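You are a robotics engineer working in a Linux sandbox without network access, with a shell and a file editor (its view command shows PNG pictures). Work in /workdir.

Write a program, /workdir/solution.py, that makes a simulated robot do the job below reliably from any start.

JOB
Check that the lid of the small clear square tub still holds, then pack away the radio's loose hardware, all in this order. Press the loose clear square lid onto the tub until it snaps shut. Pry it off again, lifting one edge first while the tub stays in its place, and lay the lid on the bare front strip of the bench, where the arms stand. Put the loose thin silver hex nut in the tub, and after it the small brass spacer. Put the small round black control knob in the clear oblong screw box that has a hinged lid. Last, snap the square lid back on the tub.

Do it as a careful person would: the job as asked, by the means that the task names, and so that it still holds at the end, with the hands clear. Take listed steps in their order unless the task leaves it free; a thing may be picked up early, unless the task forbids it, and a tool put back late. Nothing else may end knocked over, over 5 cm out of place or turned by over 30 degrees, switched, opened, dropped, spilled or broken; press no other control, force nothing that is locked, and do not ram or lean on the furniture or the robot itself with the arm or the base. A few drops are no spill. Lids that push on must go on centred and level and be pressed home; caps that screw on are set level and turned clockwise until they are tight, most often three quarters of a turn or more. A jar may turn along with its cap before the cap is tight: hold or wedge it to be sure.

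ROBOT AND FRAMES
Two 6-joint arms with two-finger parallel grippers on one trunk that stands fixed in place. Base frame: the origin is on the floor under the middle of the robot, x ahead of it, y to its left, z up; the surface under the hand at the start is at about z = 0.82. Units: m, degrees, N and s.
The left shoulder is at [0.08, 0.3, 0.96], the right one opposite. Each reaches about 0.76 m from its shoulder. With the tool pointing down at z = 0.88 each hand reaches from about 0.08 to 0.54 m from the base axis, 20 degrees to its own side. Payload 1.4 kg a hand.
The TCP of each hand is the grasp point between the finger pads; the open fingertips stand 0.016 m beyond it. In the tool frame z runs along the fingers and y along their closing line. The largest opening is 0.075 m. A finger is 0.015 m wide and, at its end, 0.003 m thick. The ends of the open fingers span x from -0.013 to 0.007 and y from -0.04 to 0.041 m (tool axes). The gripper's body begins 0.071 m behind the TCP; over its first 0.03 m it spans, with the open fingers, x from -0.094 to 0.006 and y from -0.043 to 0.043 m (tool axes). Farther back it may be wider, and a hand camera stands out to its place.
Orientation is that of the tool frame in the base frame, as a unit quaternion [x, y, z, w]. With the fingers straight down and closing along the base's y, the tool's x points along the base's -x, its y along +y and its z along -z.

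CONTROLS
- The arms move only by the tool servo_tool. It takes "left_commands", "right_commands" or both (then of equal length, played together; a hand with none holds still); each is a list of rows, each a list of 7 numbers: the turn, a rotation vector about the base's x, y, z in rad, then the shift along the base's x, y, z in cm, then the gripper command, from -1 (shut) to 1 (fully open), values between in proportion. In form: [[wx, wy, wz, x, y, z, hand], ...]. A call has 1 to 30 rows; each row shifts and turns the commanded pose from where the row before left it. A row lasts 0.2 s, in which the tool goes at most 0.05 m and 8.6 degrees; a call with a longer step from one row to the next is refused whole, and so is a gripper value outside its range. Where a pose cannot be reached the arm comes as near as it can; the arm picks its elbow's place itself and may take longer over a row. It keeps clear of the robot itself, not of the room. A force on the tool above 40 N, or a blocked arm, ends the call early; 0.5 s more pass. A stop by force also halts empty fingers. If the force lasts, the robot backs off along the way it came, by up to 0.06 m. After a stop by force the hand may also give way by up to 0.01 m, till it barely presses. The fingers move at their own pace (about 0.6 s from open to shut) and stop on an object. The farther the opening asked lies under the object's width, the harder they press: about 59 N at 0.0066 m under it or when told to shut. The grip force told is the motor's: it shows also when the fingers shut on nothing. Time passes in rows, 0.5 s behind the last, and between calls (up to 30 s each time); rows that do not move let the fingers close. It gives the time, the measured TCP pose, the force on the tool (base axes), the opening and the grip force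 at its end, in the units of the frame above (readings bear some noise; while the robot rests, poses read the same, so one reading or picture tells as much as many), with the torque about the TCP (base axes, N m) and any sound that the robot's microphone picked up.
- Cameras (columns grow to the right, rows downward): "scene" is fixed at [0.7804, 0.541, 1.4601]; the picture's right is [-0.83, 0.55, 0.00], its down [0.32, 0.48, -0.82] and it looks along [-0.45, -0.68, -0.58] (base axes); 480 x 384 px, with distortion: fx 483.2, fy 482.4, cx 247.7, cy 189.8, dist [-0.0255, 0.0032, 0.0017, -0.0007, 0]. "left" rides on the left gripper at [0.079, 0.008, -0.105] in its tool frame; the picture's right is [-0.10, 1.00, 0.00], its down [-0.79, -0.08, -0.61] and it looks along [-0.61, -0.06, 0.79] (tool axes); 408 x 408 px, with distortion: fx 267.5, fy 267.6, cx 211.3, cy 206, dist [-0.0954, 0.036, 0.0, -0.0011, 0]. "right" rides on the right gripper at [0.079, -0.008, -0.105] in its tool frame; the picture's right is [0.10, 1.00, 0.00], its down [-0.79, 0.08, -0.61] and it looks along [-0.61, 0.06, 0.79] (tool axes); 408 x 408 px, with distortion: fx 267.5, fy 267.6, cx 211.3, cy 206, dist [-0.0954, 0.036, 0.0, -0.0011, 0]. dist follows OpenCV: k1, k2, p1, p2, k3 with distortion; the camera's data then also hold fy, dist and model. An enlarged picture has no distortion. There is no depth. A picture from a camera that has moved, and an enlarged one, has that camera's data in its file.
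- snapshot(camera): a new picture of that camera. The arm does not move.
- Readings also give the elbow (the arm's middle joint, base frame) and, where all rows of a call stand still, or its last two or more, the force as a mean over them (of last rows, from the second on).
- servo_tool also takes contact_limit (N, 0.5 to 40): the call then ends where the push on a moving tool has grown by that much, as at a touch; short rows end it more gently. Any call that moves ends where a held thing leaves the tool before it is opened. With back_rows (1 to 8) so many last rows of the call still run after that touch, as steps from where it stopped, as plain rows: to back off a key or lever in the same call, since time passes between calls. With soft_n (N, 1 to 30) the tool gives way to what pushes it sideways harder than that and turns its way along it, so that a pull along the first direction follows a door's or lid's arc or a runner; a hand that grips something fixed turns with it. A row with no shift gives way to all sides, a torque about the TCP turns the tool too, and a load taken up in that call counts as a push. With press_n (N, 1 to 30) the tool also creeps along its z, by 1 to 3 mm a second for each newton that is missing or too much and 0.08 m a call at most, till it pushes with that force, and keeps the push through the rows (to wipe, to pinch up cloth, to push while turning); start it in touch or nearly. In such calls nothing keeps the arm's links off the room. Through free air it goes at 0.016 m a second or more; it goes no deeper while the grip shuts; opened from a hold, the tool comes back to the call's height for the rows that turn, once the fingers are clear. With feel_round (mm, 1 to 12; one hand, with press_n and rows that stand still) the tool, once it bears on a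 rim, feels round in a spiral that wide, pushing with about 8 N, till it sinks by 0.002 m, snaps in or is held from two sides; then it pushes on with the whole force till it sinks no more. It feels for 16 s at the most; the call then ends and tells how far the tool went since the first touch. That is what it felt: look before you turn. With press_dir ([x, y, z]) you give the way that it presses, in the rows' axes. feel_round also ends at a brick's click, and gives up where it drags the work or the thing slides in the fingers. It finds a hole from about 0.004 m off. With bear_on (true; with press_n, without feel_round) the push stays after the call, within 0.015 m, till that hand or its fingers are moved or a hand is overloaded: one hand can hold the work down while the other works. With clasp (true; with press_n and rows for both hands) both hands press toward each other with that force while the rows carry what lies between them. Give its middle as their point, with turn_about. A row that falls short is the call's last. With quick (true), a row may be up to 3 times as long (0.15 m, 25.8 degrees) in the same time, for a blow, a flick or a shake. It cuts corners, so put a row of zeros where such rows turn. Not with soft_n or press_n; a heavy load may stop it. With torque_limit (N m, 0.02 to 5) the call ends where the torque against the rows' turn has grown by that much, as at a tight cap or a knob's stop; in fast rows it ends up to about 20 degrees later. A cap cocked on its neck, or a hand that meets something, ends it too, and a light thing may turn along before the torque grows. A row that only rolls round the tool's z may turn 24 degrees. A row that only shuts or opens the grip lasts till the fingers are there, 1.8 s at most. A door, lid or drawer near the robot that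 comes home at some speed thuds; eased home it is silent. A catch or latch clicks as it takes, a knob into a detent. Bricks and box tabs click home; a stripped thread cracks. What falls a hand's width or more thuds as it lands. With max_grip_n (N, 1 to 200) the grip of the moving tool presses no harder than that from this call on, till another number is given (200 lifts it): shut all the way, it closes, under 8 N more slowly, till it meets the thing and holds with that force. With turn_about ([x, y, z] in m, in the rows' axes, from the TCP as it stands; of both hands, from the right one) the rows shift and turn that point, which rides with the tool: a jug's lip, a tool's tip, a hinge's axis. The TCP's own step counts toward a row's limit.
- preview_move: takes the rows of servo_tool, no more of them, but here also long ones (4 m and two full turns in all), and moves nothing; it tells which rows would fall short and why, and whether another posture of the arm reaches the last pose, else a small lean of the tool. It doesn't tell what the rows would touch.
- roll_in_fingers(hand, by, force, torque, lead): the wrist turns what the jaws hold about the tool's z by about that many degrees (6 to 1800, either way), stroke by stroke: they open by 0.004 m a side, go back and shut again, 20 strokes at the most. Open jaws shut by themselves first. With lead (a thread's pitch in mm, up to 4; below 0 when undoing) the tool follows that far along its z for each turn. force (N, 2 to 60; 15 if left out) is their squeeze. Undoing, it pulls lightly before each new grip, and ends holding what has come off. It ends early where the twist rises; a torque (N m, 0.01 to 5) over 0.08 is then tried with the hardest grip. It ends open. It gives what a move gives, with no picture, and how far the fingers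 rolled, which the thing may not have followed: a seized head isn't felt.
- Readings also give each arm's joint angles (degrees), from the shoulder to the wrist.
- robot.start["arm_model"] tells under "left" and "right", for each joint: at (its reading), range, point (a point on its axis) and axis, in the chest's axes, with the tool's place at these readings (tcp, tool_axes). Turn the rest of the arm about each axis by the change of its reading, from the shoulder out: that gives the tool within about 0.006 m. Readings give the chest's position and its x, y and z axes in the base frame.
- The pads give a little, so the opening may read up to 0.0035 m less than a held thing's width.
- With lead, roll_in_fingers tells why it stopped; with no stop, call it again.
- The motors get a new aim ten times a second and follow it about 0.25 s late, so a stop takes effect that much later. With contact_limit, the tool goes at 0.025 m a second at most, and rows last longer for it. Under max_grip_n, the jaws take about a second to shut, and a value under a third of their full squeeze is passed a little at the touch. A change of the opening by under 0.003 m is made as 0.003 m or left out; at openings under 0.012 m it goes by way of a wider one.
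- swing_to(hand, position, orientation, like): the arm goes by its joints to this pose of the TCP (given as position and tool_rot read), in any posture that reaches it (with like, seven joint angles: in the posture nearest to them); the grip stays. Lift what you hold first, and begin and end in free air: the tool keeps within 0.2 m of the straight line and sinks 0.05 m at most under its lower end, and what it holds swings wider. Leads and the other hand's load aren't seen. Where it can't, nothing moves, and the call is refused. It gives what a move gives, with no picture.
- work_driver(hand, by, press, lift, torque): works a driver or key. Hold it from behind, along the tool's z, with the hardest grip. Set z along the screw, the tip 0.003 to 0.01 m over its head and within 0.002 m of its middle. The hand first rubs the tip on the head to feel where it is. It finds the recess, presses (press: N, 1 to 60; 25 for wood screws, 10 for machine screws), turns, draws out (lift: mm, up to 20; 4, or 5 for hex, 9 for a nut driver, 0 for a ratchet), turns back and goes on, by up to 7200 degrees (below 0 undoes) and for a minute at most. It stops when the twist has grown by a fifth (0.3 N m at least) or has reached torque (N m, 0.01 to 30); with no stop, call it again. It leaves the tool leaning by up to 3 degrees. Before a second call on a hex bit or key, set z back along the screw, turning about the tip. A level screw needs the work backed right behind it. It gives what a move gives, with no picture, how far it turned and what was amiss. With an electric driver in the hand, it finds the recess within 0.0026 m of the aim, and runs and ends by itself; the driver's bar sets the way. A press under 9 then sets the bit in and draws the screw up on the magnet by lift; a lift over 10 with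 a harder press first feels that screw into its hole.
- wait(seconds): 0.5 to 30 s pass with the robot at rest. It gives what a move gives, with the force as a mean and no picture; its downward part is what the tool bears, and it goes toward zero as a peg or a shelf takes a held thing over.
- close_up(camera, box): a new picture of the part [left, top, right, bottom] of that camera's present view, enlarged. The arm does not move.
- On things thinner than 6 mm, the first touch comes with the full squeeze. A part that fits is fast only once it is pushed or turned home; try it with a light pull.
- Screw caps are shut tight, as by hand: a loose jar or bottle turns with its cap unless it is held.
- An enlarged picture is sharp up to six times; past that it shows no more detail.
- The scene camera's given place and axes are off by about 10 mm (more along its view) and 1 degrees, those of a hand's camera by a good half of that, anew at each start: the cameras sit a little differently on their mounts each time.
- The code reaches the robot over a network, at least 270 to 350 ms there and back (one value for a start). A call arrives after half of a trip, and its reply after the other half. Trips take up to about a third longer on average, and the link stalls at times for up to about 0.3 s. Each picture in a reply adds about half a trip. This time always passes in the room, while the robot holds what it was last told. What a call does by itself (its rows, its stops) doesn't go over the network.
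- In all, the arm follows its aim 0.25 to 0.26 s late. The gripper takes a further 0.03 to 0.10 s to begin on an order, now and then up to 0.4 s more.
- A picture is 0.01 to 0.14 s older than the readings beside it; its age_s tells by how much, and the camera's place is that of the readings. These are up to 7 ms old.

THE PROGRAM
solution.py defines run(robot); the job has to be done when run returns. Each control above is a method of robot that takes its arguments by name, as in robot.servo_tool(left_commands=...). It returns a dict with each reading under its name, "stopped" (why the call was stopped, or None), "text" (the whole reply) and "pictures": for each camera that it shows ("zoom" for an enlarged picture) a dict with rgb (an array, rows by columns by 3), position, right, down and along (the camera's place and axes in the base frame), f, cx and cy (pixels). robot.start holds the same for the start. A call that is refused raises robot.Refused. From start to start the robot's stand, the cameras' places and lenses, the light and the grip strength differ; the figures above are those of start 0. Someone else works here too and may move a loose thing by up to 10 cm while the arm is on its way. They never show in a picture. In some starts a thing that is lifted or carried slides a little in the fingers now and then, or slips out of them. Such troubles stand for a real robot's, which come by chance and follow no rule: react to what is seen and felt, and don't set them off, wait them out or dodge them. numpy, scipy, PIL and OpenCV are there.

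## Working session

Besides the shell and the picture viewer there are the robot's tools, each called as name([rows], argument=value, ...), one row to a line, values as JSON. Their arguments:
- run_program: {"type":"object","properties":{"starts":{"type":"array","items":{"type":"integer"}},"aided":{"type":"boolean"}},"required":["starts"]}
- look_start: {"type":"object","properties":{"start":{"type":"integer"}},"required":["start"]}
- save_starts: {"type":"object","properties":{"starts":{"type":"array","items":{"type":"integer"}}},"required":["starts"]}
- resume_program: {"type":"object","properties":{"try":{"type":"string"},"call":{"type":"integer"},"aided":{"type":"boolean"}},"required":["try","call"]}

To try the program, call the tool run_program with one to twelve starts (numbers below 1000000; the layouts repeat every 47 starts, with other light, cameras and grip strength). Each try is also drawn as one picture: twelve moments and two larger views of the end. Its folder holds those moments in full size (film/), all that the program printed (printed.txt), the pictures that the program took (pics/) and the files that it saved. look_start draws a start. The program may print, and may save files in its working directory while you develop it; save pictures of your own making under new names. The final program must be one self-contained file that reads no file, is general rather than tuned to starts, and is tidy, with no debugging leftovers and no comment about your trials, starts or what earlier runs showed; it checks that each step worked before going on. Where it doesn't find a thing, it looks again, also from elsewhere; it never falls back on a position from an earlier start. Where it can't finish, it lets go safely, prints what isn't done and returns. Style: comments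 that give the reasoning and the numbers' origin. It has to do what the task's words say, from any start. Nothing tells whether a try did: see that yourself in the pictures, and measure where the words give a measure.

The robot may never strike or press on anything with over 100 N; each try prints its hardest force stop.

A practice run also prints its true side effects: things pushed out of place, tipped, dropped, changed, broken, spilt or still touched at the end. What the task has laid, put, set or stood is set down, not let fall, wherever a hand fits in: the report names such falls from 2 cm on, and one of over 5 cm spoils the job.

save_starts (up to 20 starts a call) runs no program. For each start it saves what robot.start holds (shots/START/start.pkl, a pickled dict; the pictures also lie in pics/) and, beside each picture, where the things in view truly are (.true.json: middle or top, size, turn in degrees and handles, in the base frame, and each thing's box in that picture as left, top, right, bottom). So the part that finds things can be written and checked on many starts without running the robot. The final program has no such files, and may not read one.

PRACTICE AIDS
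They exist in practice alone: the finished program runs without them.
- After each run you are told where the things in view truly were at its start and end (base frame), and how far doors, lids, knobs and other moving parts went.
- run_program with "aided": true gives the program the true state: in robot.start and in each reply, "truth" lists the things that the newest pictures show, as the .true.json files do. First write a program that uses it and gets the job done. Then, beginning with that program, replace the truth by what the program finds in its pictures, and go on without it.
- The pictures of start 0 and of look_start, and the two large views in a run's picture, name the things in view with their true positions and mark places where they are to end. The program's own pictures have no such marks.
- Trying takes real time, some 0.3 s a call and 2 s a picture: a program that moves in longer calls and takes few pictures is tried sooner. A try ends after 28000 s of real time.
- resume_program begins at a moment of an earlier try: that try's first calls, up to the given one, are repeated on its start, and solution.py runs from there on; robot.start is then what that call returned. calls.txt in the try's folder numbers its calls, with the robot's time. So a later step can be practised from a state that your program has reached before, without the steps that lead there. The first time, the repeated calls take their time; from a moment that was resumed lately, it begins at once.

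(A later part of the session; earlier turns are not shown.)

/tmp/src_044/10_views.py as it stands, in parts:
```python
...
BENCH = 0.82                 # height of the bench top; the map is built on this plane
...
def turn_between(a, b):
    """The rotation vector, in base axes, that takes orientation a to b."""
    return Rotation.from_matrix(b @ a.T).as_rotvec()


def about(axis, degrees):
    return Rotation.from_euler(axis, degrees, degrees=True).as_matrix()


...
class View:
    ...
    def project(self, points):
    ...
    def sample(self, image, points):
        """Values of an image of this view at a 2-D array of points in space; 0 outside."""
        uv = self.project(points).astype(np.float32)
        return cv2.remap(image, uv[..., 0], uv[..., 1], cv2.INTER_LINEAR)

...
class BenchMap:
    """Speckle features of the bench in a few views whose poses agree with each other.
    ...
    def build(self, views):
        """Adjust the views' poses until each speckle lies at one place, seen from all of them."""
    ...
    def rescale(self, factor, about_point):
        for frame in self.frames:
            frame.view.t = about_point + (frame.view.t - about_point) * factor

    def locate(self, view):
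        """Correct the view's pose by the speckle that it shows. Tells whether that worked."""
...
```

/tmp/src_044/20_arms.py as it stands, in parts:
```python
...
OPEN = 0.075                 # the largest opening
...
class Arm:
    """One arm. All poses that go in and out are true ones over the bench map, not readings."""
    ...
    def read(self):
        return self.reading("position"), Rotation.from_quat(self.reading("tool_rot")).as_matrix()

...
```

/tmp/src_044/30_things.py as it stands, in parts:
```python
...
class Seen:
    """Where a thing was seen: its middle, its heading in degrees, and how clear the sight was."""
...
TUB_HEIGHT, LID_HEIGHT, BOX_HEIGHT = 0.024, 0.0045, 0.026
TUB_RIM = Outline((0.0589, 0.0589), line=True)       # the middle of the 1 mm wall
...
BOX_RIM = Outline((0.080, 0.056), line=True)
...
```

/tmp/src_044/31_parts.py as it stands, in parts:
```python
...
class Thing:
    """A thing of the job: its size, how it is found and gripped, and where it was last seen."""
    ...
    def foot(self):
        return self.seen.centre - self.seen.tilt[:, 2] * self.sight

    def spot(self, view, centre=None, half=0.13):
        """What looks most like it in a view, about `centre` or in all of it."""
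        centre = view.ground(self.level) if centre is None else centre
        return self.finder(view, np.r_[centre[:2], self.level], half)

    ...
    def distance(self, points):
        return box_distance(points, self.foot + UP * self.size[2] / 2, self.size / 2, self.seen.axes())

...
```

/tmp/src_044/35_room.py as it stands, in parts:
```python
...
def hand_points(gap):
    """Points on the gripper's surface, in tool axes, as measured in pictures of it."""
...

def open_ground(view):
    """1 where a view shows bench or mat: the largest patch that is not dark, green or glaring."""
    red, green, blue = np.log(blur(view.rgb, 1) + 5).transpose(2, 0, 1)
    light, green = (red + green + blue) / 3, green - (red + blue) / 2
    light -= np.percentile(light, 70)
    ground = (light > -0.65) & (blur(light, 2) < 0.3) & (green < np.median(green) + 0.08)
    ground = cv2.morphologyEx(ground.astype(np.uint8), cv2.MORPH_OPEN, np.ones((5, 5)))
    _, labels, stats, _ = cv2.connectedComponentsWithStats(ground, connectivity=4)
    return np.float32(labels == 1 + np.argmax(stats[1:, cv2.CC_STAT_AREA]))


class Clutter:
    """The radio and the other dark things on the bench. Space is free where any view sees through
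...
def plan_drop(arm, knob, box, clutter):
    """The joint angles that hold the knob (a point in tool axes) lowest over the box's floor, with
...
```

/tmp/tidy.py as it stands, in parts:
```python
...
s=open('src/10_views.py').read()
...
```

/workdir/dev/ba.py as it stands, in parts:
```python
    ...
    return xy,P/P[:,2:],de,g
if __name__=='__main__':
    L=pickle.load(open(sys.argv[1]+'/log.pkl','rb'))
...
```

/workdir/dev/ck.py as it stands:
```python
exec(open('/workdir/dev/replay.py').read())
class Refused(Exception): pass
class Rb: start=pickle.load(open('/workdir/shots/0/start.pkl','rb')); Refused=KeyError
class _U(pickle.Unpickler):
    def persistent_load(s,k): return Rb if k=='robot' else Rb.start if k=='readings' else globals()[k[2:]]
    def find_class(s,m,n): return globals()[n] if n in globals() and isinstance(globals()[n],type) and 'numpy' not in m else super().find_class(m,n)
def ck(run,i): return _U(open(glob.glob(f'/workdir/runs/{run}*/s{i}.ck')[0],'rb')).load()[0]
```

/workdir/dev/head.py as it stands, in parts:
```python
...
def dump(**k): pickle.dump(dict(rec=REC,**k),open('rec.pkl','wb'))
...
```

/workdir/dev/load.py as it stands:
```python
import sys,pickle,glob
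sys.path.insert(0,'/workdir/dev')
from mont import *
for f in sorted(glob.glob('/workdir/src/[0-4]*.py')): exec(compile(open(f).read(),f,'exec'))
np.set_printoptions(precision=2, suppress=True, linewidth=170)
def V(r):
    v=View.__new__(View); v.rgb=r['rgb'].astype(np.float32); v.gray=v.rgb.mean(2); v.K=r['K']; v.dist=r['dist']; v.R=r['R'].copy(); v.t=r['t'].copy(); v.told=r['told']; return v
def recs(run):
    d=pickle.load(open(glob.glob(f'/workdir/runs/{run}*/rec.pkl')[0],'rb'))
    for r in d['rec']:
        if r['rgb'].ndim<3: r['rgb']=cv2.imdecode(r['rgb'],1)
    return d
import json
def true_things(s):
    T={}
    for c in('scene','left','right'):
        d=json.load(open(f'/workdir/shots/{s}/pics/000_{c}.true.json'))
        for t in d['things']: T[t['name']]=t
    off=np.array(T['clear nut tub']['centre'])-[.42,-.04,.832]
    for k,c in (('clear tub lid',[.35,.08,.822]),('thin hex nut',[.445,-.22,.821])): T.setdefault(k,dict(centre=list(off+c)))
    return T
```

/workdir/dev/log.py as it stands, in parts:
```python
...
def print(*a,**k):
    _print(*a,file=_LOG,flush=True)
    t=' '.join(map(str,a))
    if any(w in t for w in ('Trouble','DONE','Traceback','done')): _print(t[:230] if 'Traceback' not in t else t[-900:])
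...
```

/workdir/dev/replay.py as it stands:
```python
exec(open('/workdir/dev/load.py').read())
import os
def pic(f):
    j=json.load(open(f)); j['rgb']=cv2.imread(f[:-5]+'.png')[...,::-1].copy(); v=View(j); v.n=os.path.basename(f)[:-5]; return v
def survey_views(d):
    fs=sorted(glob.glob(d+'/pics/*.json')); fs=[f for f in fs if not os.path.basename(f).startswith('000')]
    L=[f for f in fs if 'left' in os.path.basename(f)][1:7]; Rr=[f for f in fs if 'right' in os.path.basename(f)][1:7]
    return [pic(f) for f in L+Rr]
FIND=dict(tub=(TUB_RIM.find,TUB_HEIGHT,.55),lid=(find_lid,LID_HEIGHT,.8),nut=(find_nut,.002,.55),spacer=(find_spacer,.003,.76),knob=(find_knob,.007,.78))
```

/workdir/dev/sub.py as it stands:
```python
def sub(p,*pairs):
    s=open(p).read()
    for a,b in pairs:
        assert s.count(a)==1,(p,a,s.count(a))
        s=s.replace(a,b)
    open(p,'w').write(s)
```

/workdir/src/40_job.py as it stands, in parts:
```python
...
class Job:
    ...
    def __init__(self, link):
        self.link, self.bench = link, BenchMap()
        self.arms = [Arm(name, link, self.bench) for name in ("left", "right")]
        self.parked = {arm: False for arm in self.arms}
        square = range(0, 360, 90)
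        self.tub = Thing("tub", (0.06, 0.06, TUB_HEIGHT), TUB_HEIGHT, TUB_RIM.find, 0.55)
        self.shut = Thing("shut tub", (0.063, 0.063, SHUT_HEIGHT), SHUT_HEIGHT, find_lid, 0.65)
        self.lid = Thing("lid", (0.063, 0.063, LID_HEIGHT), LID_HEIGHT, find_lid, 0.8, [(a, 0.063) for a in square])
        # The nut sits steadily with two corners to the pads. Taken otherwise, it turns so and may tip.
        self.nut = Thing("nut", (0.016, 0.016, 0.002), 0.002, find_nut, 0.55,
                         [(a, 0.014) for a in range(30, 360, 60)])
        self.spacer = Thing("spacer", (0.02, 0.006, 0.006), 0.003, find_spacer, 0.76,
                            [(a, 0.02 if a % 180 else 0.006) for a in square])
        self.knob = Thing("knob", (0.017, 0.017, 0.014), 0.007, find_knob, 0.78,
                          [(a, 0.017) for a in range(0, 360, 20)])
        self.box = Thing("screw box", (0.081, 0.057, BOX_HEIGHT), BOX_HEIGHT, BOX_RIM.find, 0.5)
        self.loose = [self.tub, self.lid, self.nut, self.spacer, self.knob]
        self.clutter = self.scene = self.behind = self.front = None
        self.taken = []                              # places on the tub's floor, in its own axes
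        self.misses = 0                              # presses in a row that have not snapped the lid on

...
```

View /workdir/m0.png

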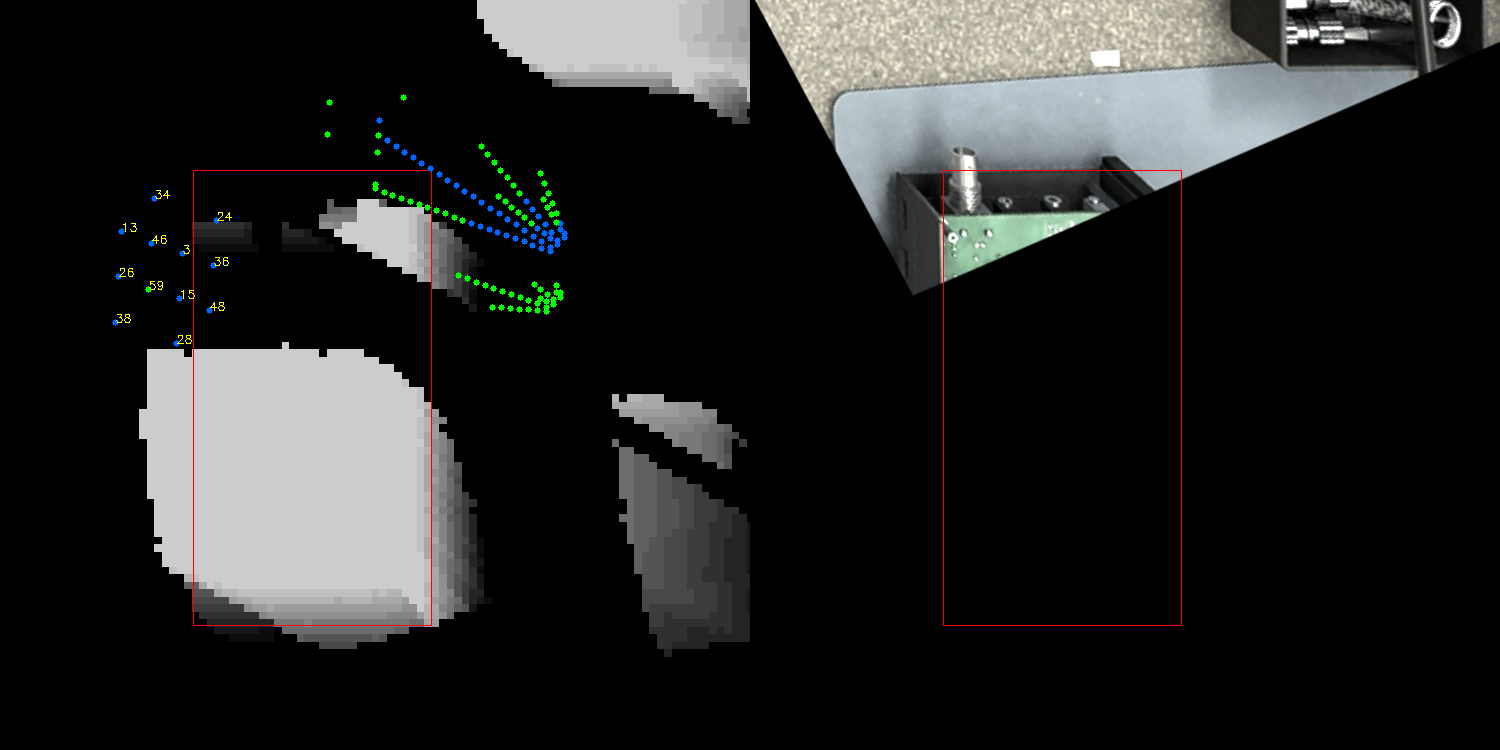

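```bash
cd /workdir && cat > /tmp/t.py <<'E'
exec(open('/workdir/dev/replay.py').read())
d='runs/046_start577215'
vs=survey_views(d)+[pic(d+f'/pics/{n}.json') for n in ('045_scene','047_zoom','049_zoom','050_zoom')]
T=[]
for v in [vs[i] for i in (3,4,5,9,10,12,13,14,15)]:
    g=open_ground(v); im=np.clip(v.rgb*1.5,0,255); im[g>0]=im[g>0]*.6+np.array([255,0,0])*.4
    im=cv2.resize(np.uint8(im),(450,400))[...,::-1].copy(); cv2.putText(im,v.n,(5,15),0,.5,(0,255,255)); T.append(im)
cv2.imwrite('m0.png',np.vstack([np.hstack(T[i:i+3]) for i in (0,3,6)]))
E
python3 /tmp/t.py
```

```text
(no output)
```

View /workdir/m0.png

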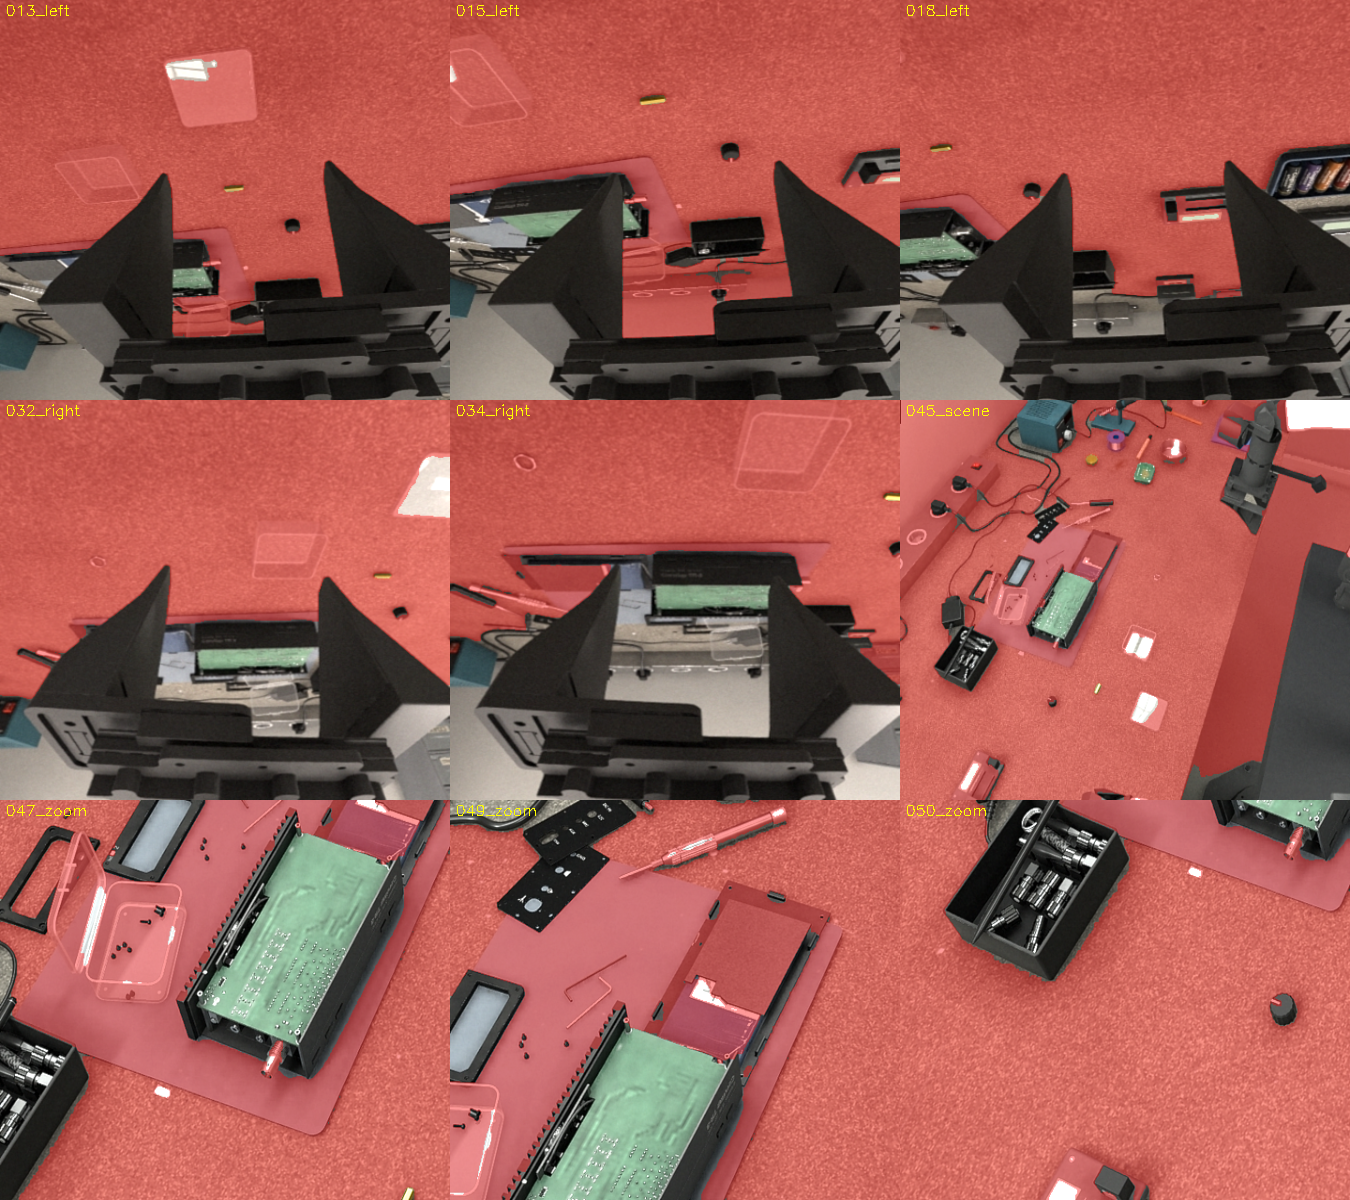

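```bash
cd /workdir && cat > /tmp/t.py <<'E'
exec(open('/workdir/dev/ck.py').read())
Seen.tilt=np.eye(3)
job=ck('046',5)
d='runs/046_start577215'
vs=survey_views(d)+[pic(d+f'/pics/{n}.json') for n in ('045_scene','047_zoom','049_zoom','050_zoom')]
posed=[f.view for f in job.bench.frames]+[job.scene]+job.behind
print(len(posed))
pts=np.stack(np.meshgrid(np.arange(.625,.70,.003),np.arange(-.10,.03,.003),np.arange(.825,.86,.003),indexing='ij'),-1)
T=[]
for v in vs:
    m=min(posed,key=lambda w:np.linalg.norm(w.told[1]-v.told[1])+abs(w.K-v.K).sum())
    v.R,v.t=m.R,m.t
    g=open_ground(v); s=v.sample(g,pts.reshape(len(pts),-1,3))>.5
    print(v.n,s.mean().round(3),np.linalg.norm(m.told[1]-v.told[1]).round(4),(v.t-v.told[1])*1e3,np.degrees(turn_between(v.told[0],v.R)))
    if s.mean()>.02:
        im=np.clip(v.rgb*1.5,0,255); im[g>0]=im[g>0]*.6+np.array([255,0,0])*.4; im=np.uint8(im)[...,::-1].copy()
        for u in v.project(pts.reshape(-1,3)[s.ravel()])[::7]: cv2.circle(im,tuple(map(int,u)),0,(255,255,0))
        T.append(cv2.resize(im,(700,700)))
for t in job.loose: print(t.name,t.foot*1e3)
if T: cv2.imwrite('m0.png',np.hstack(T))
E
python3 /tmp/t.py
```

```text
16
005_left 0.0 0.0 [ 2.12 -6.    0.46] [-1.54  0.49 -0.59]
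008_left 0.667 0.0 [ 2.46 -8.12  0.99] [-1.53  0.52 -0.59]
010_left 0.0 0.0 [ 7.78 -6.75  1.1 ] [-0.66  1.07 -0.6 ]
013_left 0.011 0.0 [ 5.27 -5.04  1.83] [-0.36  1.18 -1.07]
015_left 0.013 0.0 [ 4.02 -2.92  2.11] [ 0.    1.33 -1.36]
018_left 0.0 0.0 [ 0.35 -4.48  1.21] [-0.87  0.71 -1.11]
025_right 0.0 0.0 [  3.   -10.66  -4.99] [ 2.39 -4.72 -1.36]
027_right 0.0 0.0 [  2.6  -10.95  -4.99] [ 2.63 -4.79 -1.33]
030_right 0.002 0.0 [-2.21 -6.83 -1.46] [ 4.02 -2.95 -1.43]
032_right 0.0 0.0 [-2.65 -4.83 -0.96] [ 4.12 -3.32 -0.87]
034_right 0.001 0.0 [-2.22 -4.04  0.07] [ 4.31 -3.45 -0.32]
037_right 0.0 0.0 [ 3.29 -8.13 -2.37] [ 2.93 -4.46 -0.64]
045_scene 0.002 0.0 [-9.52 13.   13.3 ] [ 0.58 -0.42  1.68]
047_zoom 0.006 0.0 [-9.52 13.   13.3 ] [ 0.58 -0.42  1.68]
049_zoom 0.0 0.0 [-9.52 13.   13.3 ] [ 0.58 -0.42  1.68]
050_zoom 0.006 0.0 [-9.52 13.   13.3 ] [ 0.58 -0.42  1.68]
tub [474.97 -40.32 820.  ]
lid [401.83  77.54 820.  ]
nut [ 504.51 -219.49  820.  ]
spacer [517.01  79.76 820.  ]
knob [590.   141.28 820.  ]
```

View /workdir/m0.png

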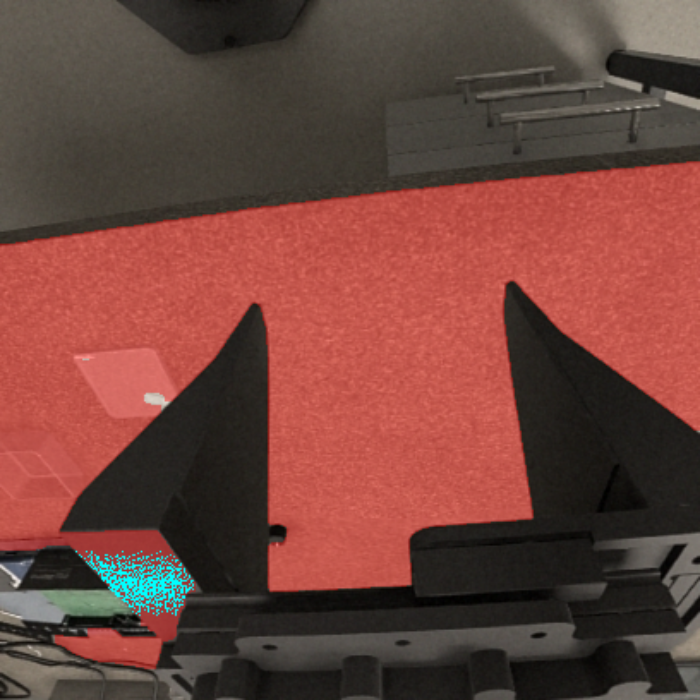

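```bash
cd /workdir && cat dev/sub.py dev/load.py && python3 - <<'E'
exec(open('/workdir/dev/sub.py').read())
sub('src/35_room.py',
('''def open_ground(view):''','''def black_out_hand(view, arm):
    """Paint the open hand black in its own camera's picture, since its lit faces can pass for the bench."""
    points = hand_points(OPEN)
    pixels = np.int32(view.project((points - arm.camera[1]) @ arm.camera[0] @ view.R.T + view.t))
    fingers, body = points[:, 2] > -0.063, abs(points[:, 2] + 0.076) < 0.013
    for part in (fingers & (points[:, 1] > 0), fingers & (points[:, 1] < 0), body):
        outline = cv2.convexHull(pixels[part])
        cv2.fillConvexPoly(view.rgb, outline, 0)
        cv2.polylines(view.rgb, [outline], True, 0, thickness=8)


def open_ground(view):'''))
E
cat > /tmp/t.py <<'E'
exec(open('/workdir/dev/ck.py').read())
Seen.tilt=np.eye(3)
job=ck('046',5)
d='runs/046_start577215'
vs=survey_views(d); T=[]
for i in (1,4,7,10):
    v=vs[i]; o=v.rgb.copy(); v.rgb=np.ascontiguousarray(v.rgb); black_out_hand(v,job.arms[i//6])
    m=v.rgb.sum(axis=2)==0; im=np.clip(o*2,0,255); im[m]=im[m]*.7+np.array([255,0,0])*.3; T.append(cv2.resize(np.uint8(im)[...,::-1],(550,550)))
cv2.imwrite('m0.png',np.vstack([np.hstack(T[:2]),np.hstack(T[2:])]))
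E
python3 /tmp/t.py
```

```text
def sub(p,*pairs):
    s=open(p).read()
    for a,b in pairs:
        assert s.count(a)==1,(p,a,s.count(a))
        s=s.replace(a,b)
    open(p,'w').write(s)
import sys,pickle,glob
sys.path.insert(0,'/workdir/dev')
from mont import *
for f in sorted(glob.glob('/workdir/src/[0-4]*.py')): exec(compile(open(f).read(),f,'exec'))
np.set_printoptions(precision=2, suppress=True, linewidth=170)
def V(r):
    v=View.__new__(View); v.rgb=r['rgb'].astype(np.float32); v.gray=v.rgb.mean(2); v.K=r['K']; v.dist=r['dist']; v.R=r['R'].copy(); v.t=r['t'].copy(); v.told=r['told']; return v
def recs(run):
    d=pickle.load(open(glob.glob(f'/workdir/runs/{run}*/rec.pkl')[0],'rb'))
    for r in d['rec']:
        if r['rgb'].ndim<3: r['rgb']=cv2.imdecode(r['rgb'],1)
    return d
import json
def true_things(s):
    T={}
    for c in('scene','left','right'):
        d=json.load(open(f'/workdir/shots/{s}/pics/000_{c}.true.json'))
        for t in d['things']: T[t['name']]=t
    off=np.array(T['clear nut tub']['centre'])-[.42,-.04,.832]
    for k,c in (('clear tub lid',[.35,.08,.822]),('thin hex nut',[.445,-.22,.821])): T.setdefault(k,dict(centre=list(off+c)))
    return T
```

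View /workdir/m0.png

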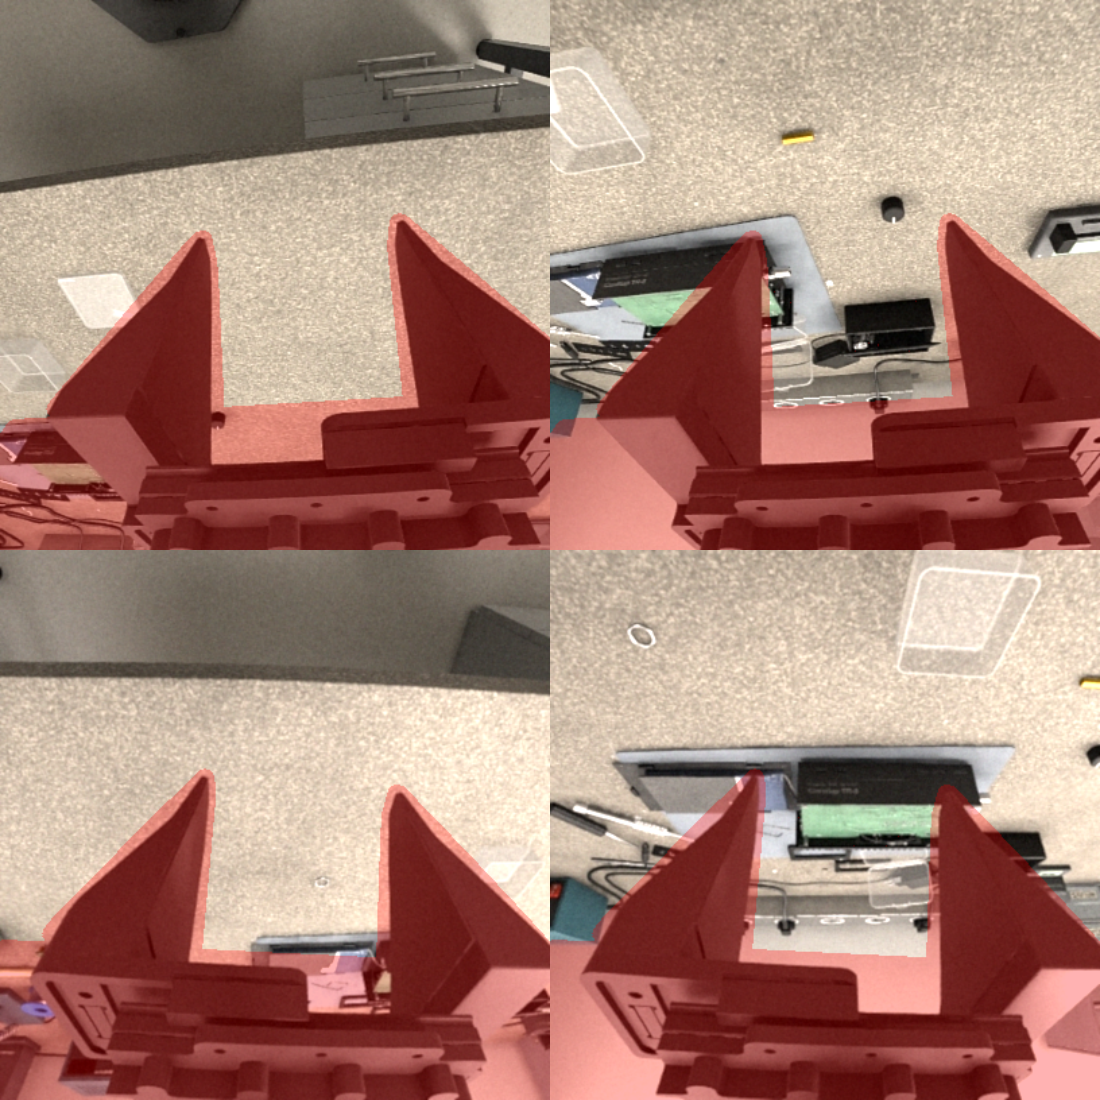

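```bash
cd /workdir && ls runs/*/s5.ck | tr '\n' ' '; echo; ls runs/044_start5807/pics/*.json | head -32 | xargs -n1 basename | tr '\n' ' '; echo; cat runs/044_start5807/printed.txt; ls runs/044_start5807; cat runs/044_start5807/calls.txt | sed -n 1,5p | cut -c1-200; cat runs/044_start5807/pics/000_scene.json | head -c 600
```

```text
runs/027_start24/s5.ck runs/027_start3/s5.ck runs/028_start24/s5.ck runs/028_start3/s5.ck runs/029_start5/s5.ck runs/029_start7/s5.ck runs/030_start11/s5.ck runs/030_start13/s5.ck runs/030_start14/s5.ck runs/030_start6/s5.ck runs/030_start8/s5.ck runs/031_start13/s5.ck runs/031_start8/s5.ck runs/032_start13/s5.ck runs/033_start10/s5.ck runs/033_start13/s5.ck runs/033_start15/s5.ck runs/033_start17/s5.ck runs/033_start18/s5.ck runs/033_start19/s5.ck runs/036_start13/s5.ck runs/036_start20/s5.ck runs/036_start21/s5.ck runs/036_start22/s5.ck runs/036_start23/s5.ck runs/036_start29/s5.ck runs/037_start28/s5.ck runs/038_start25/s5.ck runs/038_start26/s5.ck runs/038_start27/s5.ck runs/039_start26/s5.ck runs/039_start28/s5.ck runs/039_start32/s5.ck runs/039_start34/s5.ck runs/046_start577215/s5.ck 
000_left.json 000_right.json 000_scene.json 003_left.json 004_zoom.json 005_left.json 008_left.json 010_left.json 013_left.json 015_left.json 017_left.json 023_right.json 024_zoom.json 025_right.json 027_right.json 030_right.json 032_right.json 034_right.json 037_right.json 041_right.json 042_zoom.json 045_scene.json 046_zoom.json 047_zoom.json 049_zoom.json 050_zoom.json 052_zoom.json 056_left.json 057_zoom.json 069_left.json 070_zoom.json 072_left.json 
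All done.
calls.txt
film
film.png
pics
printed.txt
solution.py
1 1.1 s servo_tool
2 2.8 s servo_tool
3 3.1 s snapshot
4 3.6 s close_up
5 4.2 s snapshot
{"position": [0.7618, 0.5004, 1.5529], "right": [-0.8617, 0.5074, 0.0], "down": [0.3453, 0.5865, -0.7327], "along": [-0.3718, -0.6313, -0.6806], "f": 467.2, "cx": 247.7, "cy": 189.8, "fy": 466.4, "dist": [-0.0255, 0.0032, 0.0017, -0.0007, 0], "model": "radial", "age_s": 0.067}
```

```bash
cd /workdir && mkdir -p /tmp/cl && cat > dev/clcache.py <<'E'
# cache posed survey views + box for offline clutter experiments
exec(open('/workdir/dev/replay.py').read())
import multiprocessing as mp
cv2.setNumThreads(1)
def one(d):
    out='/tmp/cl/'+os.path.basename(d)+'.pkl'
    if os.path.exists(out): return
    try:
        vs=survey_views(d); b=BenchMap(); b.build(vs)
        tub=Thing("tub",(0.06,0.06,TUB_HEIGHT),TUB_HEIGHT,TUB_RIM.find,.55)
        fs=sorted(glob.glob(d+'/pics/*.json')); i=[k for k,f in enumerate(fs) if f.endswith('scene.json')][1]
        z=pic(fs[i-1]); h=pic(fs[i-2]); 
        if b.locate(h):
            z.R,z.t=h.R,h.t; s=tub.spot(z,tub.spot(h).centre,.01)
            if s.score>.65: b.rescale(1-s.rise[2]/(h.t[2]-tub.level),np.r_[s.centre[:2],BENCH])
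        scene=pic(fs[i]); i+=1
        while True:
            z=pic(fs[i]); i+=1
            if b.locate(z): break
        behind=[pic(f) for f in fs[i:i+3]]
        for v in behind+[scene]: v.R,v.t=z.R,z.t
        box=Thing("screw box",(0.081,0.057,BOX_HEIGHT),BOX_HEIGHT,BOX_RIM.find,.5); s=box.spot(behind[0])
        pack=lambda v:dict(rgb=v.rgb.astype(np.uint8),K=v.K,dist=v.dist,R=v.R,t=v.t,told=v.told)
        pickle.dump(dict(hand=[pack(v) for v in vs],scene=[pack(v) for v in behind+[scene]],box=(s.centre,s.yaw,s.score)),open(out,'wb'))
        print(d,s.centre*1e3,round(s.yaw),round(s.score,2),flush=True)
    except Exception as e: print(d,'ERR',repr(e),flush=True)
if __name__=='__main__':
    ds=[d for p in ('046','044','043','041','040','036','038','039_start32','039_start34','033') for d in sorted(glob.glob(f'/workdir/runs/{p}*'))]
    with mp.Pool(2) as P: P.map(one,ds,1)
E
export OMP_NUM_THREADS=1 OPENBLAS_NUM_THREADS=1; time timeout 570 python3 dev/clcache.py
```

```text
/workdir/runs/046_start577215 [775.82   0.95 846.  ] 110 0.88
/workdir/runs/044_start14142 [724.08  -9.53 846.  ] 109 0.59
/workdir/runs/044_start141421 [730.84  -9.7  846.  ] 109 0.73
/workdir/runs/044_start27182 [719.46 -67.34 846.  ] 108 0.82
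/workdir/runs/044_start577215 [776.42   1.54 846.  ] 110 0.92
/workdir/runs/044_start314159 [ 600.93 -105.22  846.  ] 90 0.0
/workdir/runs/044_start5807 [357.33  49.1  846.  ] 90 0.0
/workdir/runs/044_start61803 [725.23 -15.63 846.  ] 108 0.74
/workdir/runs/044_start866025 [768.45 -19.42 846.  ] 107 0.56
/workdir/runs/043_start301 [729.2   -6.01 846.  ] 110 0.98
/workdir/runs/043_start303 [426.05 125.96 846.  ] 81 0.0
/workdir/runs/043_start309 [735.6   33.52 846.  ] 108 0.67
/workdir/runs/043_start315 [773.16 -29.74 846.  ] 106 0.69
/workdir/runs/043_start316 [726.07 -14.74 846.  ] 109 0.86
/workdir/runs/043_start72006 [730.77  42.29 846.  ] 110 0.99
/workdir/runs/041_start123456 [722.94 -14.89 846.  ] 109 0.73
/workdir/runs/041_start20417 [720.78  -6.83 846.  ] 110 0.66
/workdir/runs/041_start33333 [667.89 -66.12 846.  ] 107 0.66
/workdir/runs/041_start48151 [790.68  -0.77 846.  ] 109 0.29
/workdir/runs/041_start72006 [730.49  42.35 846.  ] 110 0.99
/workdir/runs/041_start90210 [724.15  47.99 846.  ] 110 0.75
/workdir/runs/040_start1001 [726.54 -11.94 846.  ] 108 0.68
/workdir/runs/040_start1002 [314.52  43.2  846.  ] 90 0.23
/workdir/runs/040_start1003 [364.92  10.19 846.  ] 89 0.23
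/workdir/runs/040_start1004 [730.73  39.89 846.  ] 109 0.77
/workdir/runs/040_start1005 [771.24 -16.85 846.  ] 108 0.73
/workdir/runs/040_start1006 [723.38 -12.4  846.  ] 110 0.63
/workdir/runs/036_start13 [779.76  -4.26 846.  ] 110 0.67
/workdir/runs/036_start20 [669.59 -68.89 846.  ] 107 0.96
/workdir/runs/036_start21 [717.41 -76.4  846.  ] 107 0.83
/workdir/runs/036_start22 [723.9   36.19 846.  ] 109 0.72
/workdir/runs/036_start23 [781.87 -10.64 846.  ] 109 0.71
/workdir/runs/038_start25 [671.2  -67.56 846.  ] 108 0.79
/workdir/runs/036_start29 [723.6   -4.13 846.  ] 110 0.88
/workdir/runs/038_start27 [731.22  26.08 846.  ] 107 0.69
/workdir/runs/038_start26 [358.35  48.56 846.  ] 89 0.3
/workdir/runs/038_start28 [770.21 -19.73 846.  ] 107 0.64
/workdir/runs/039_start32 [720.18 -21.97 846.  ] 108 0.66
/workdir/runs/039_start34 [718.73 -20.74 846.  ] 108 0.76
/workdir/runs/033_start10 [681.06 -67.53 846.  ] 108 0.81
/workdir/runs/033_start13 [779.37  -4.29 846.  ] 110 0.7
/workdir/runs/033_start15 [671.12 -59.35 846.  ] 108 0.98
/workdir/runs/033_start17 [723.28  40.87 846.  ] 109 0.62
/workdir/runs/033_start18 [755.88 -13.   846.  ] 108 0.37
/workdir/runs/033_start19 [729.51 -15.46 846.  ] 109 0.67
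real	4m20.549s
user	8m10.127s
sys	0m8.944s
```

```bash
cd /workdir && python3 - <<'E'
exec(open('/workdir/dev/sub.py').read())
sub('dev/clcache.py',("        behind=[pic(f) for f in fs[i:i+3]]","""        while fs[i].endswith('zoom.json'): i+=1
        behind=[pic(f) for f in fs[i-3:i]]"""))
E
rm /tmp/cl/{044_start314159,044_start5807,043_start303,040_start1002,040_start1003,038_start26}.pkl; export OMP_NUM_THREADS=1 OPENBLAS_NUM_THREADS=1; python3 dev/clcache.py
cat > dev/cltest.py <<'E'
exec(open('/workdir/dev/ck.py').read())
import multiprocessing as mp
cv2.setNumThreads(1)
class L: pass
def setup(f,mask=True):
    d=pickle.load(open(f,'rb')); link=L(); link.readings=Rb.start
    arms=[Arm(n,link,None) for n in ('left','right')]
    hand=[V(r) for r in d['hand']]; scene=[V(r) for r in d['scene']]
    if mask:
        for i,v in enumerate(hand): v.rgb=np.ascontiguousarray(v.rgb); black_out_hand(v,arms[i//6])
    box=Thing("screw box",(0.081,0.057,BOX_HEIGHT),BOX_HEIGHT,BOX_RIM.find,.5); box.seen=Seen(*d['box'])
    return arms,box,Clutter(hand+scene,[])
core=np.array(list(product(np.arange(-.04,.041,.004),np.arange(-.065,.066,.004),(.83,.845,.86))))
def one(f):
    out=os.path.basename(f)[:-4].ljust(17); ims=[]
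    for mask in (False,True):
        arms,box,c=setup(f,mask)
        if box.seen.score<.5: return None
        A=about('z',box.seen.yaw-108); radio=np.r_[box.foot[:2],0]+A@[-.113,-.03,0]
        carved=(c.distance(core@A.T+radio)>0).mean()
        q,fall=plan_drop(arms[0],np.array([.001,0,.013]),box,c)
        out+=f' | carved {carved:.2f} fall {fall*1e3:4.0f} q {np.round(np.degrees(q)) if q is not None else None}'
        h=(c.field<0).sum(axis=2)*3; i,j=np.round((radio[:2]-c.CORNER[:2])/.003).astype(int)
        ims.append(np.uint8(h[i-30:i+60,j-45:j+55]*5).T[::-1])
    print(out,'box',(box.foot[:2]*1e3).round(),flush=True)
    return np.hstack(ims)
if __name__=='__main__':
    with mp.Pool(2) as P: T=[t for t in P.map(one,sorted(glob.glob('/tmp/cl/*.pkl'))[::-1],1) if t is not None]
    T=[np.pad(t,2,constant_values=128) for t in T]; T+=[T[0]*0]*(-len(T)%6)
    cv2.imwrite('m0.png',cv2.resize(np.vstack([np.hstack(T[i:i+6]) for i in range(0,len(T),6)]),None,fx=1.4,fy=1.4))
E
time timeout 500 python3 dev/cltest.py
```

```text
/workdir/runs/044_start314159 [ 600.93 -105.22  846.  ] 90 0.0
/workdir/runs/044_start5807 [716.51 -67.02 846.  ] 108 0.91
/workdir/runs/040_start1002 [670.21 -61.57 846.  ] 109 0.65
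/workdir/runs/043_start303 [722.47 -62.8  846.  ] 108 0.82
/workdir/runs/040_start1003 [583.56 -89.36 846.  ] 90 0.15
/workdir/runs/038_start26 [714.13 -65.55 846.  ] 108 0.97
046_start577215   | carved 0.32 fall   36 q [20. 78. 30.  5. 90. 38.] | carved 0.00 fall   41 q [ 23.  77.  30.   5.  85. -33.] box [776.   1.]
044_start866025   | carved 0.03 fall   41 q [ 23.  77.  30.   4.  78. -38.] | carved 0.03 fall   41 q [ 23.  77.  30.   5.  79. -38.] box [768. -19.]
044_start61803    | carved 0.00 fall   24 q [ 21.  72.  41.   7.  67. -52.] | carved 0.00 fall   24 q [ 21.  72.  40.   7.  67. -52.] box [725. -16.]
044_start5807     | carved 0.00 fall   27 q [ 26.  73.  39.   6.  70. -49.] | carved 0.00 fall   27 q [29. 74. 33. 12. 91.  1.] box [717. -67.]
044_start577215   | carved 0.32 fall   36 q [20. 78. 30.  4. 90. 38.] | carved 0.00 fall   41 q [ 23.  77.  30.   5.  86. -33.] box [776.   2.]
044_start27182    | carved 0.00 fall   28 q [ 26.  72.  40.   4.  71. -48.] | carved 0.00 fall   37 q [ 28.  72.  41.   1.  80. -38.] box [719. -67.]
044_start141421   | carved 0.01 fall   25 q [ 21.  71.  42.   6.  68. -51.] | carved 0.01 fall   25 q [ 21.  72.  41.   6.  68. -51.] box [731. -10.]
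044_start14142    | carved 0.52 fall   23 q [24. 71. 42.  6. 97. 41.] | carved 0.00 fall   21 q [24. 69. 42. 10. 88. -1.] box [724. -10.]
043_start72006    | carved 0.00 fall   16 q [20. 70. 40. 13. 88. -2.] | carved 0.00 fall   16 q [20. 70. 41. 13. 90.  0.] box [731.  42.]
043_start316      | carved 0.35 fall   24 q [ 22.  71.  42.   6.  69. -51.] | carved 0.03 fall   24 q [ 22.  72.  41.   6.  69. -51.] box [726. -15.]
043_start315      | carved 0.00 fall   47 q [ 24.  78.  30.   0.  83. -39.] | carved 0.00 fall   47 q [ 24.  78.  30.   0.  82. -39.] box [773. -30.]
043_start309      | carved 0.53 fall   22 q [ 21.  70.  42.   8.  83. -33.] | carved 0.14 fall   23 q [ 21.  69.  42.  10.  85. -24.] box [736.  34.]
043_start303      | carved 0.30 fall   29 q [ 29.  72.  41.   2.  84. -42.] | carved 0.01 fall   29 q [28. 75. 31. 12. 87. -1.] box [722. -63.]
043_start301      | carved 0.00 fall   21 q [24. 71. 39. 11. 89. -1.] | carved 0.00 fall   22 q [24. 70. 41. 10. 90.  0.] box [729.  -6.]
041_start90210    | carved 0.01 fall   15 q [20. 69. 42. 13. 89. -1.] | carved 0.01 fall   15 q [19. 69. 42. 13. 87. -2.] box [724.  48.]
041_start72006    | carved 0.00 fall   16 q [20. 69. 41. 12. 90.  0.] | carved 0.00 fall   16 q [20. 69. 41. 12. 89. -0.] box [730.  42.]
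041_start33333    | carved 0.13 fall   15 q [30. 69. 42. 13. 90.  0.] | carved 0.13 fall   15 q [29. 68. 43. 13. 83. -1.] box [668. -66.]
041_start20417    | carved 0.32 fall   19 q [24. 71. 39. 13. 90. -0.] | carved 0.00 fall   19 q [24. 70. 39. 12. 90. -0.] box [721.  -7.]
041_start123456   | carved 0.48 fall   23 q [ 22.  71.  42.   7.  69. -51.] | carved 0.00 fall   23 q [ 22.  71.  42.   7.  68. -51.] box [723. -15.]
040_start1006     | carved 0.17 fall   23 q [ 22.  71.  42.   7.  70. -51.] | carved 0.00 fall   21 q [25. 70. 41. 10. 90.  0.] box [723. -12.]
040_start1005     | carved 0.02 fall   42 q [ 23.  78.  30.   4.  81. -37.] | carved 0.02 fall   43 q [ 21.  78.  30.   4.  71. -44.] box [771. -17.]
040_start1004     | carved 0.03 fall   17 q [20. 69. 41. 12. 88. -1.] | carved 0.03 fall   16 q [20. 70. 40. 13. 87. -2.] box [731.  40.]
040_start1002     | carved 0.00 fall   15 q [30. 69. 42. 13. 89. -1.] | carved 0.00 fall   15 q [29. 69. 42. 14. 86.  8.] box [670. -62.]
040_start1001     | carved 0.01 fall   23 q [ 22.  71.  42.   6.  71. -50.] | carved 0.01 fall   24 q [ 22.  71.  42.   6.  69. -51.] box [727. -12.]
039_start34       | carved 0.00 fall   23 q [ 22.  71.  42.   7.  68. -51.] | carved 0.00 fall   23 q [ 22.  71.  42.   7.  68. -51.] box [719. -21.]
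039_start32       | carved 0.15 fall   23 q [ 22.  71.  42.   7.  68. -52.] | carved 0.15 fall   24 q [ 22.  71.  42.   5.  70. -50.] box [720. -22.]
038_start28       | carved 0.02 fall   42 q [ 23.  78.  30.   4.  81. -37.] | carved 0.02 fall   45 q [ 23.  77.  30.   3.  80. -35.] box [770. -20.]
038_start27       | carved 0.34 fall   18 q [21. 70. 41. 12. 88. -1.] | carved 0.02 fall   19 q [21. 69. 41. 11. 87. -2.] box [731.  26.]
038_start26       | carved 0.25 fall   28 q [ 29.  72.  42.   2.  80. -44.] | carved 0.00 fall   27 q [ 25.  74.  36.   8.  65. -52.] box [714. -66.]
038_start25       | carved 0.00 fall   15 q [30. 69. 42. 13. 88. -1.] | carved 0.00 fall   16 q [ 28.  69.  42.  14.  74. -38.] box [671. -68.]
036_start29       | carved 0.10 fall   19 q [24. 71. 39. 12. 89. -1.] | carved 0.00 fall   22 q [ 21.  71.  42.   8.  68. -50.] box [724.  -4.]
036_start23       | carved 0.23 fall   46 q [ 23.  78.  30.   0.  81. -40.] | carved 0.05 fall   46 q [ 23.  78.  30.   0.  82. -40.] box [782. -11.]
036_start21       | carved 0.03 fall   27 q [ 27.  74.  37.   7.  71. -49.] | carved 0.03 fall   34 q [ 30.  72.  38.   7.  87. -24.] box [717. -76.]
036_start22       | carved 0.02 fall   16 q [21. 69. 42. 12. 89. -1.] | carved 0.02 fall   16 q [21. 69. 42. 12. 89. -1.] box [724.  36.]
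036_start20       | carved 0.28 fall   15 q [30. 69. 42. 13. 89. -0.] | carved 0.00 fall   15 q [30. 69. 42. 13. 89. -1.] box [670. -69.]
036_start13       | carved 0.12 fall   41 q [21. 78. 30.  3. 96. 40.] | carved 0.00 fall   45 q [ 21.  78.  30.   2.  76. -41.] box [780.  -4.]
033_start19       | carved 0.02 fall   25 q [ 22.  71.  42.   5.  70. -50.] | carved 0.01 fall   25 q [ 22.  72.  42.   5.  70. -50.] box [730. -15.]
033_start17       | carved 0.02 fall   15 q [20. 69. 42. 13. 87. -2.] | carved 0.02 fall   15 q [20. 69. 42. 13. 87. -2.] box [723.  41.]
033_start15       | carved 0.11 fall   15 q [30. 69. 42. 13. 89. -1.] | carved 0.00 fall   15 q [30. 69. 42. 13. 90.  0.] box [671. -59.]
033_start13       | carved 0.14 fall   40 q [22. 78. 30.  3. 97. 40.] | carved 0.01 fall   44 q [ 21.  78.  30.   3.  76. -40.] box [779.  -4.]
033_start10       | carved 0.16 fall   18 q [ 28.  70.  42.  11.  76. -38.] | carved 0.04 fall   16 q [30. 71. 39. 13. 92.  1.] box [681. -68.]
real	5m9.479s
user	9m33.866s
sys	0m25.210s
```

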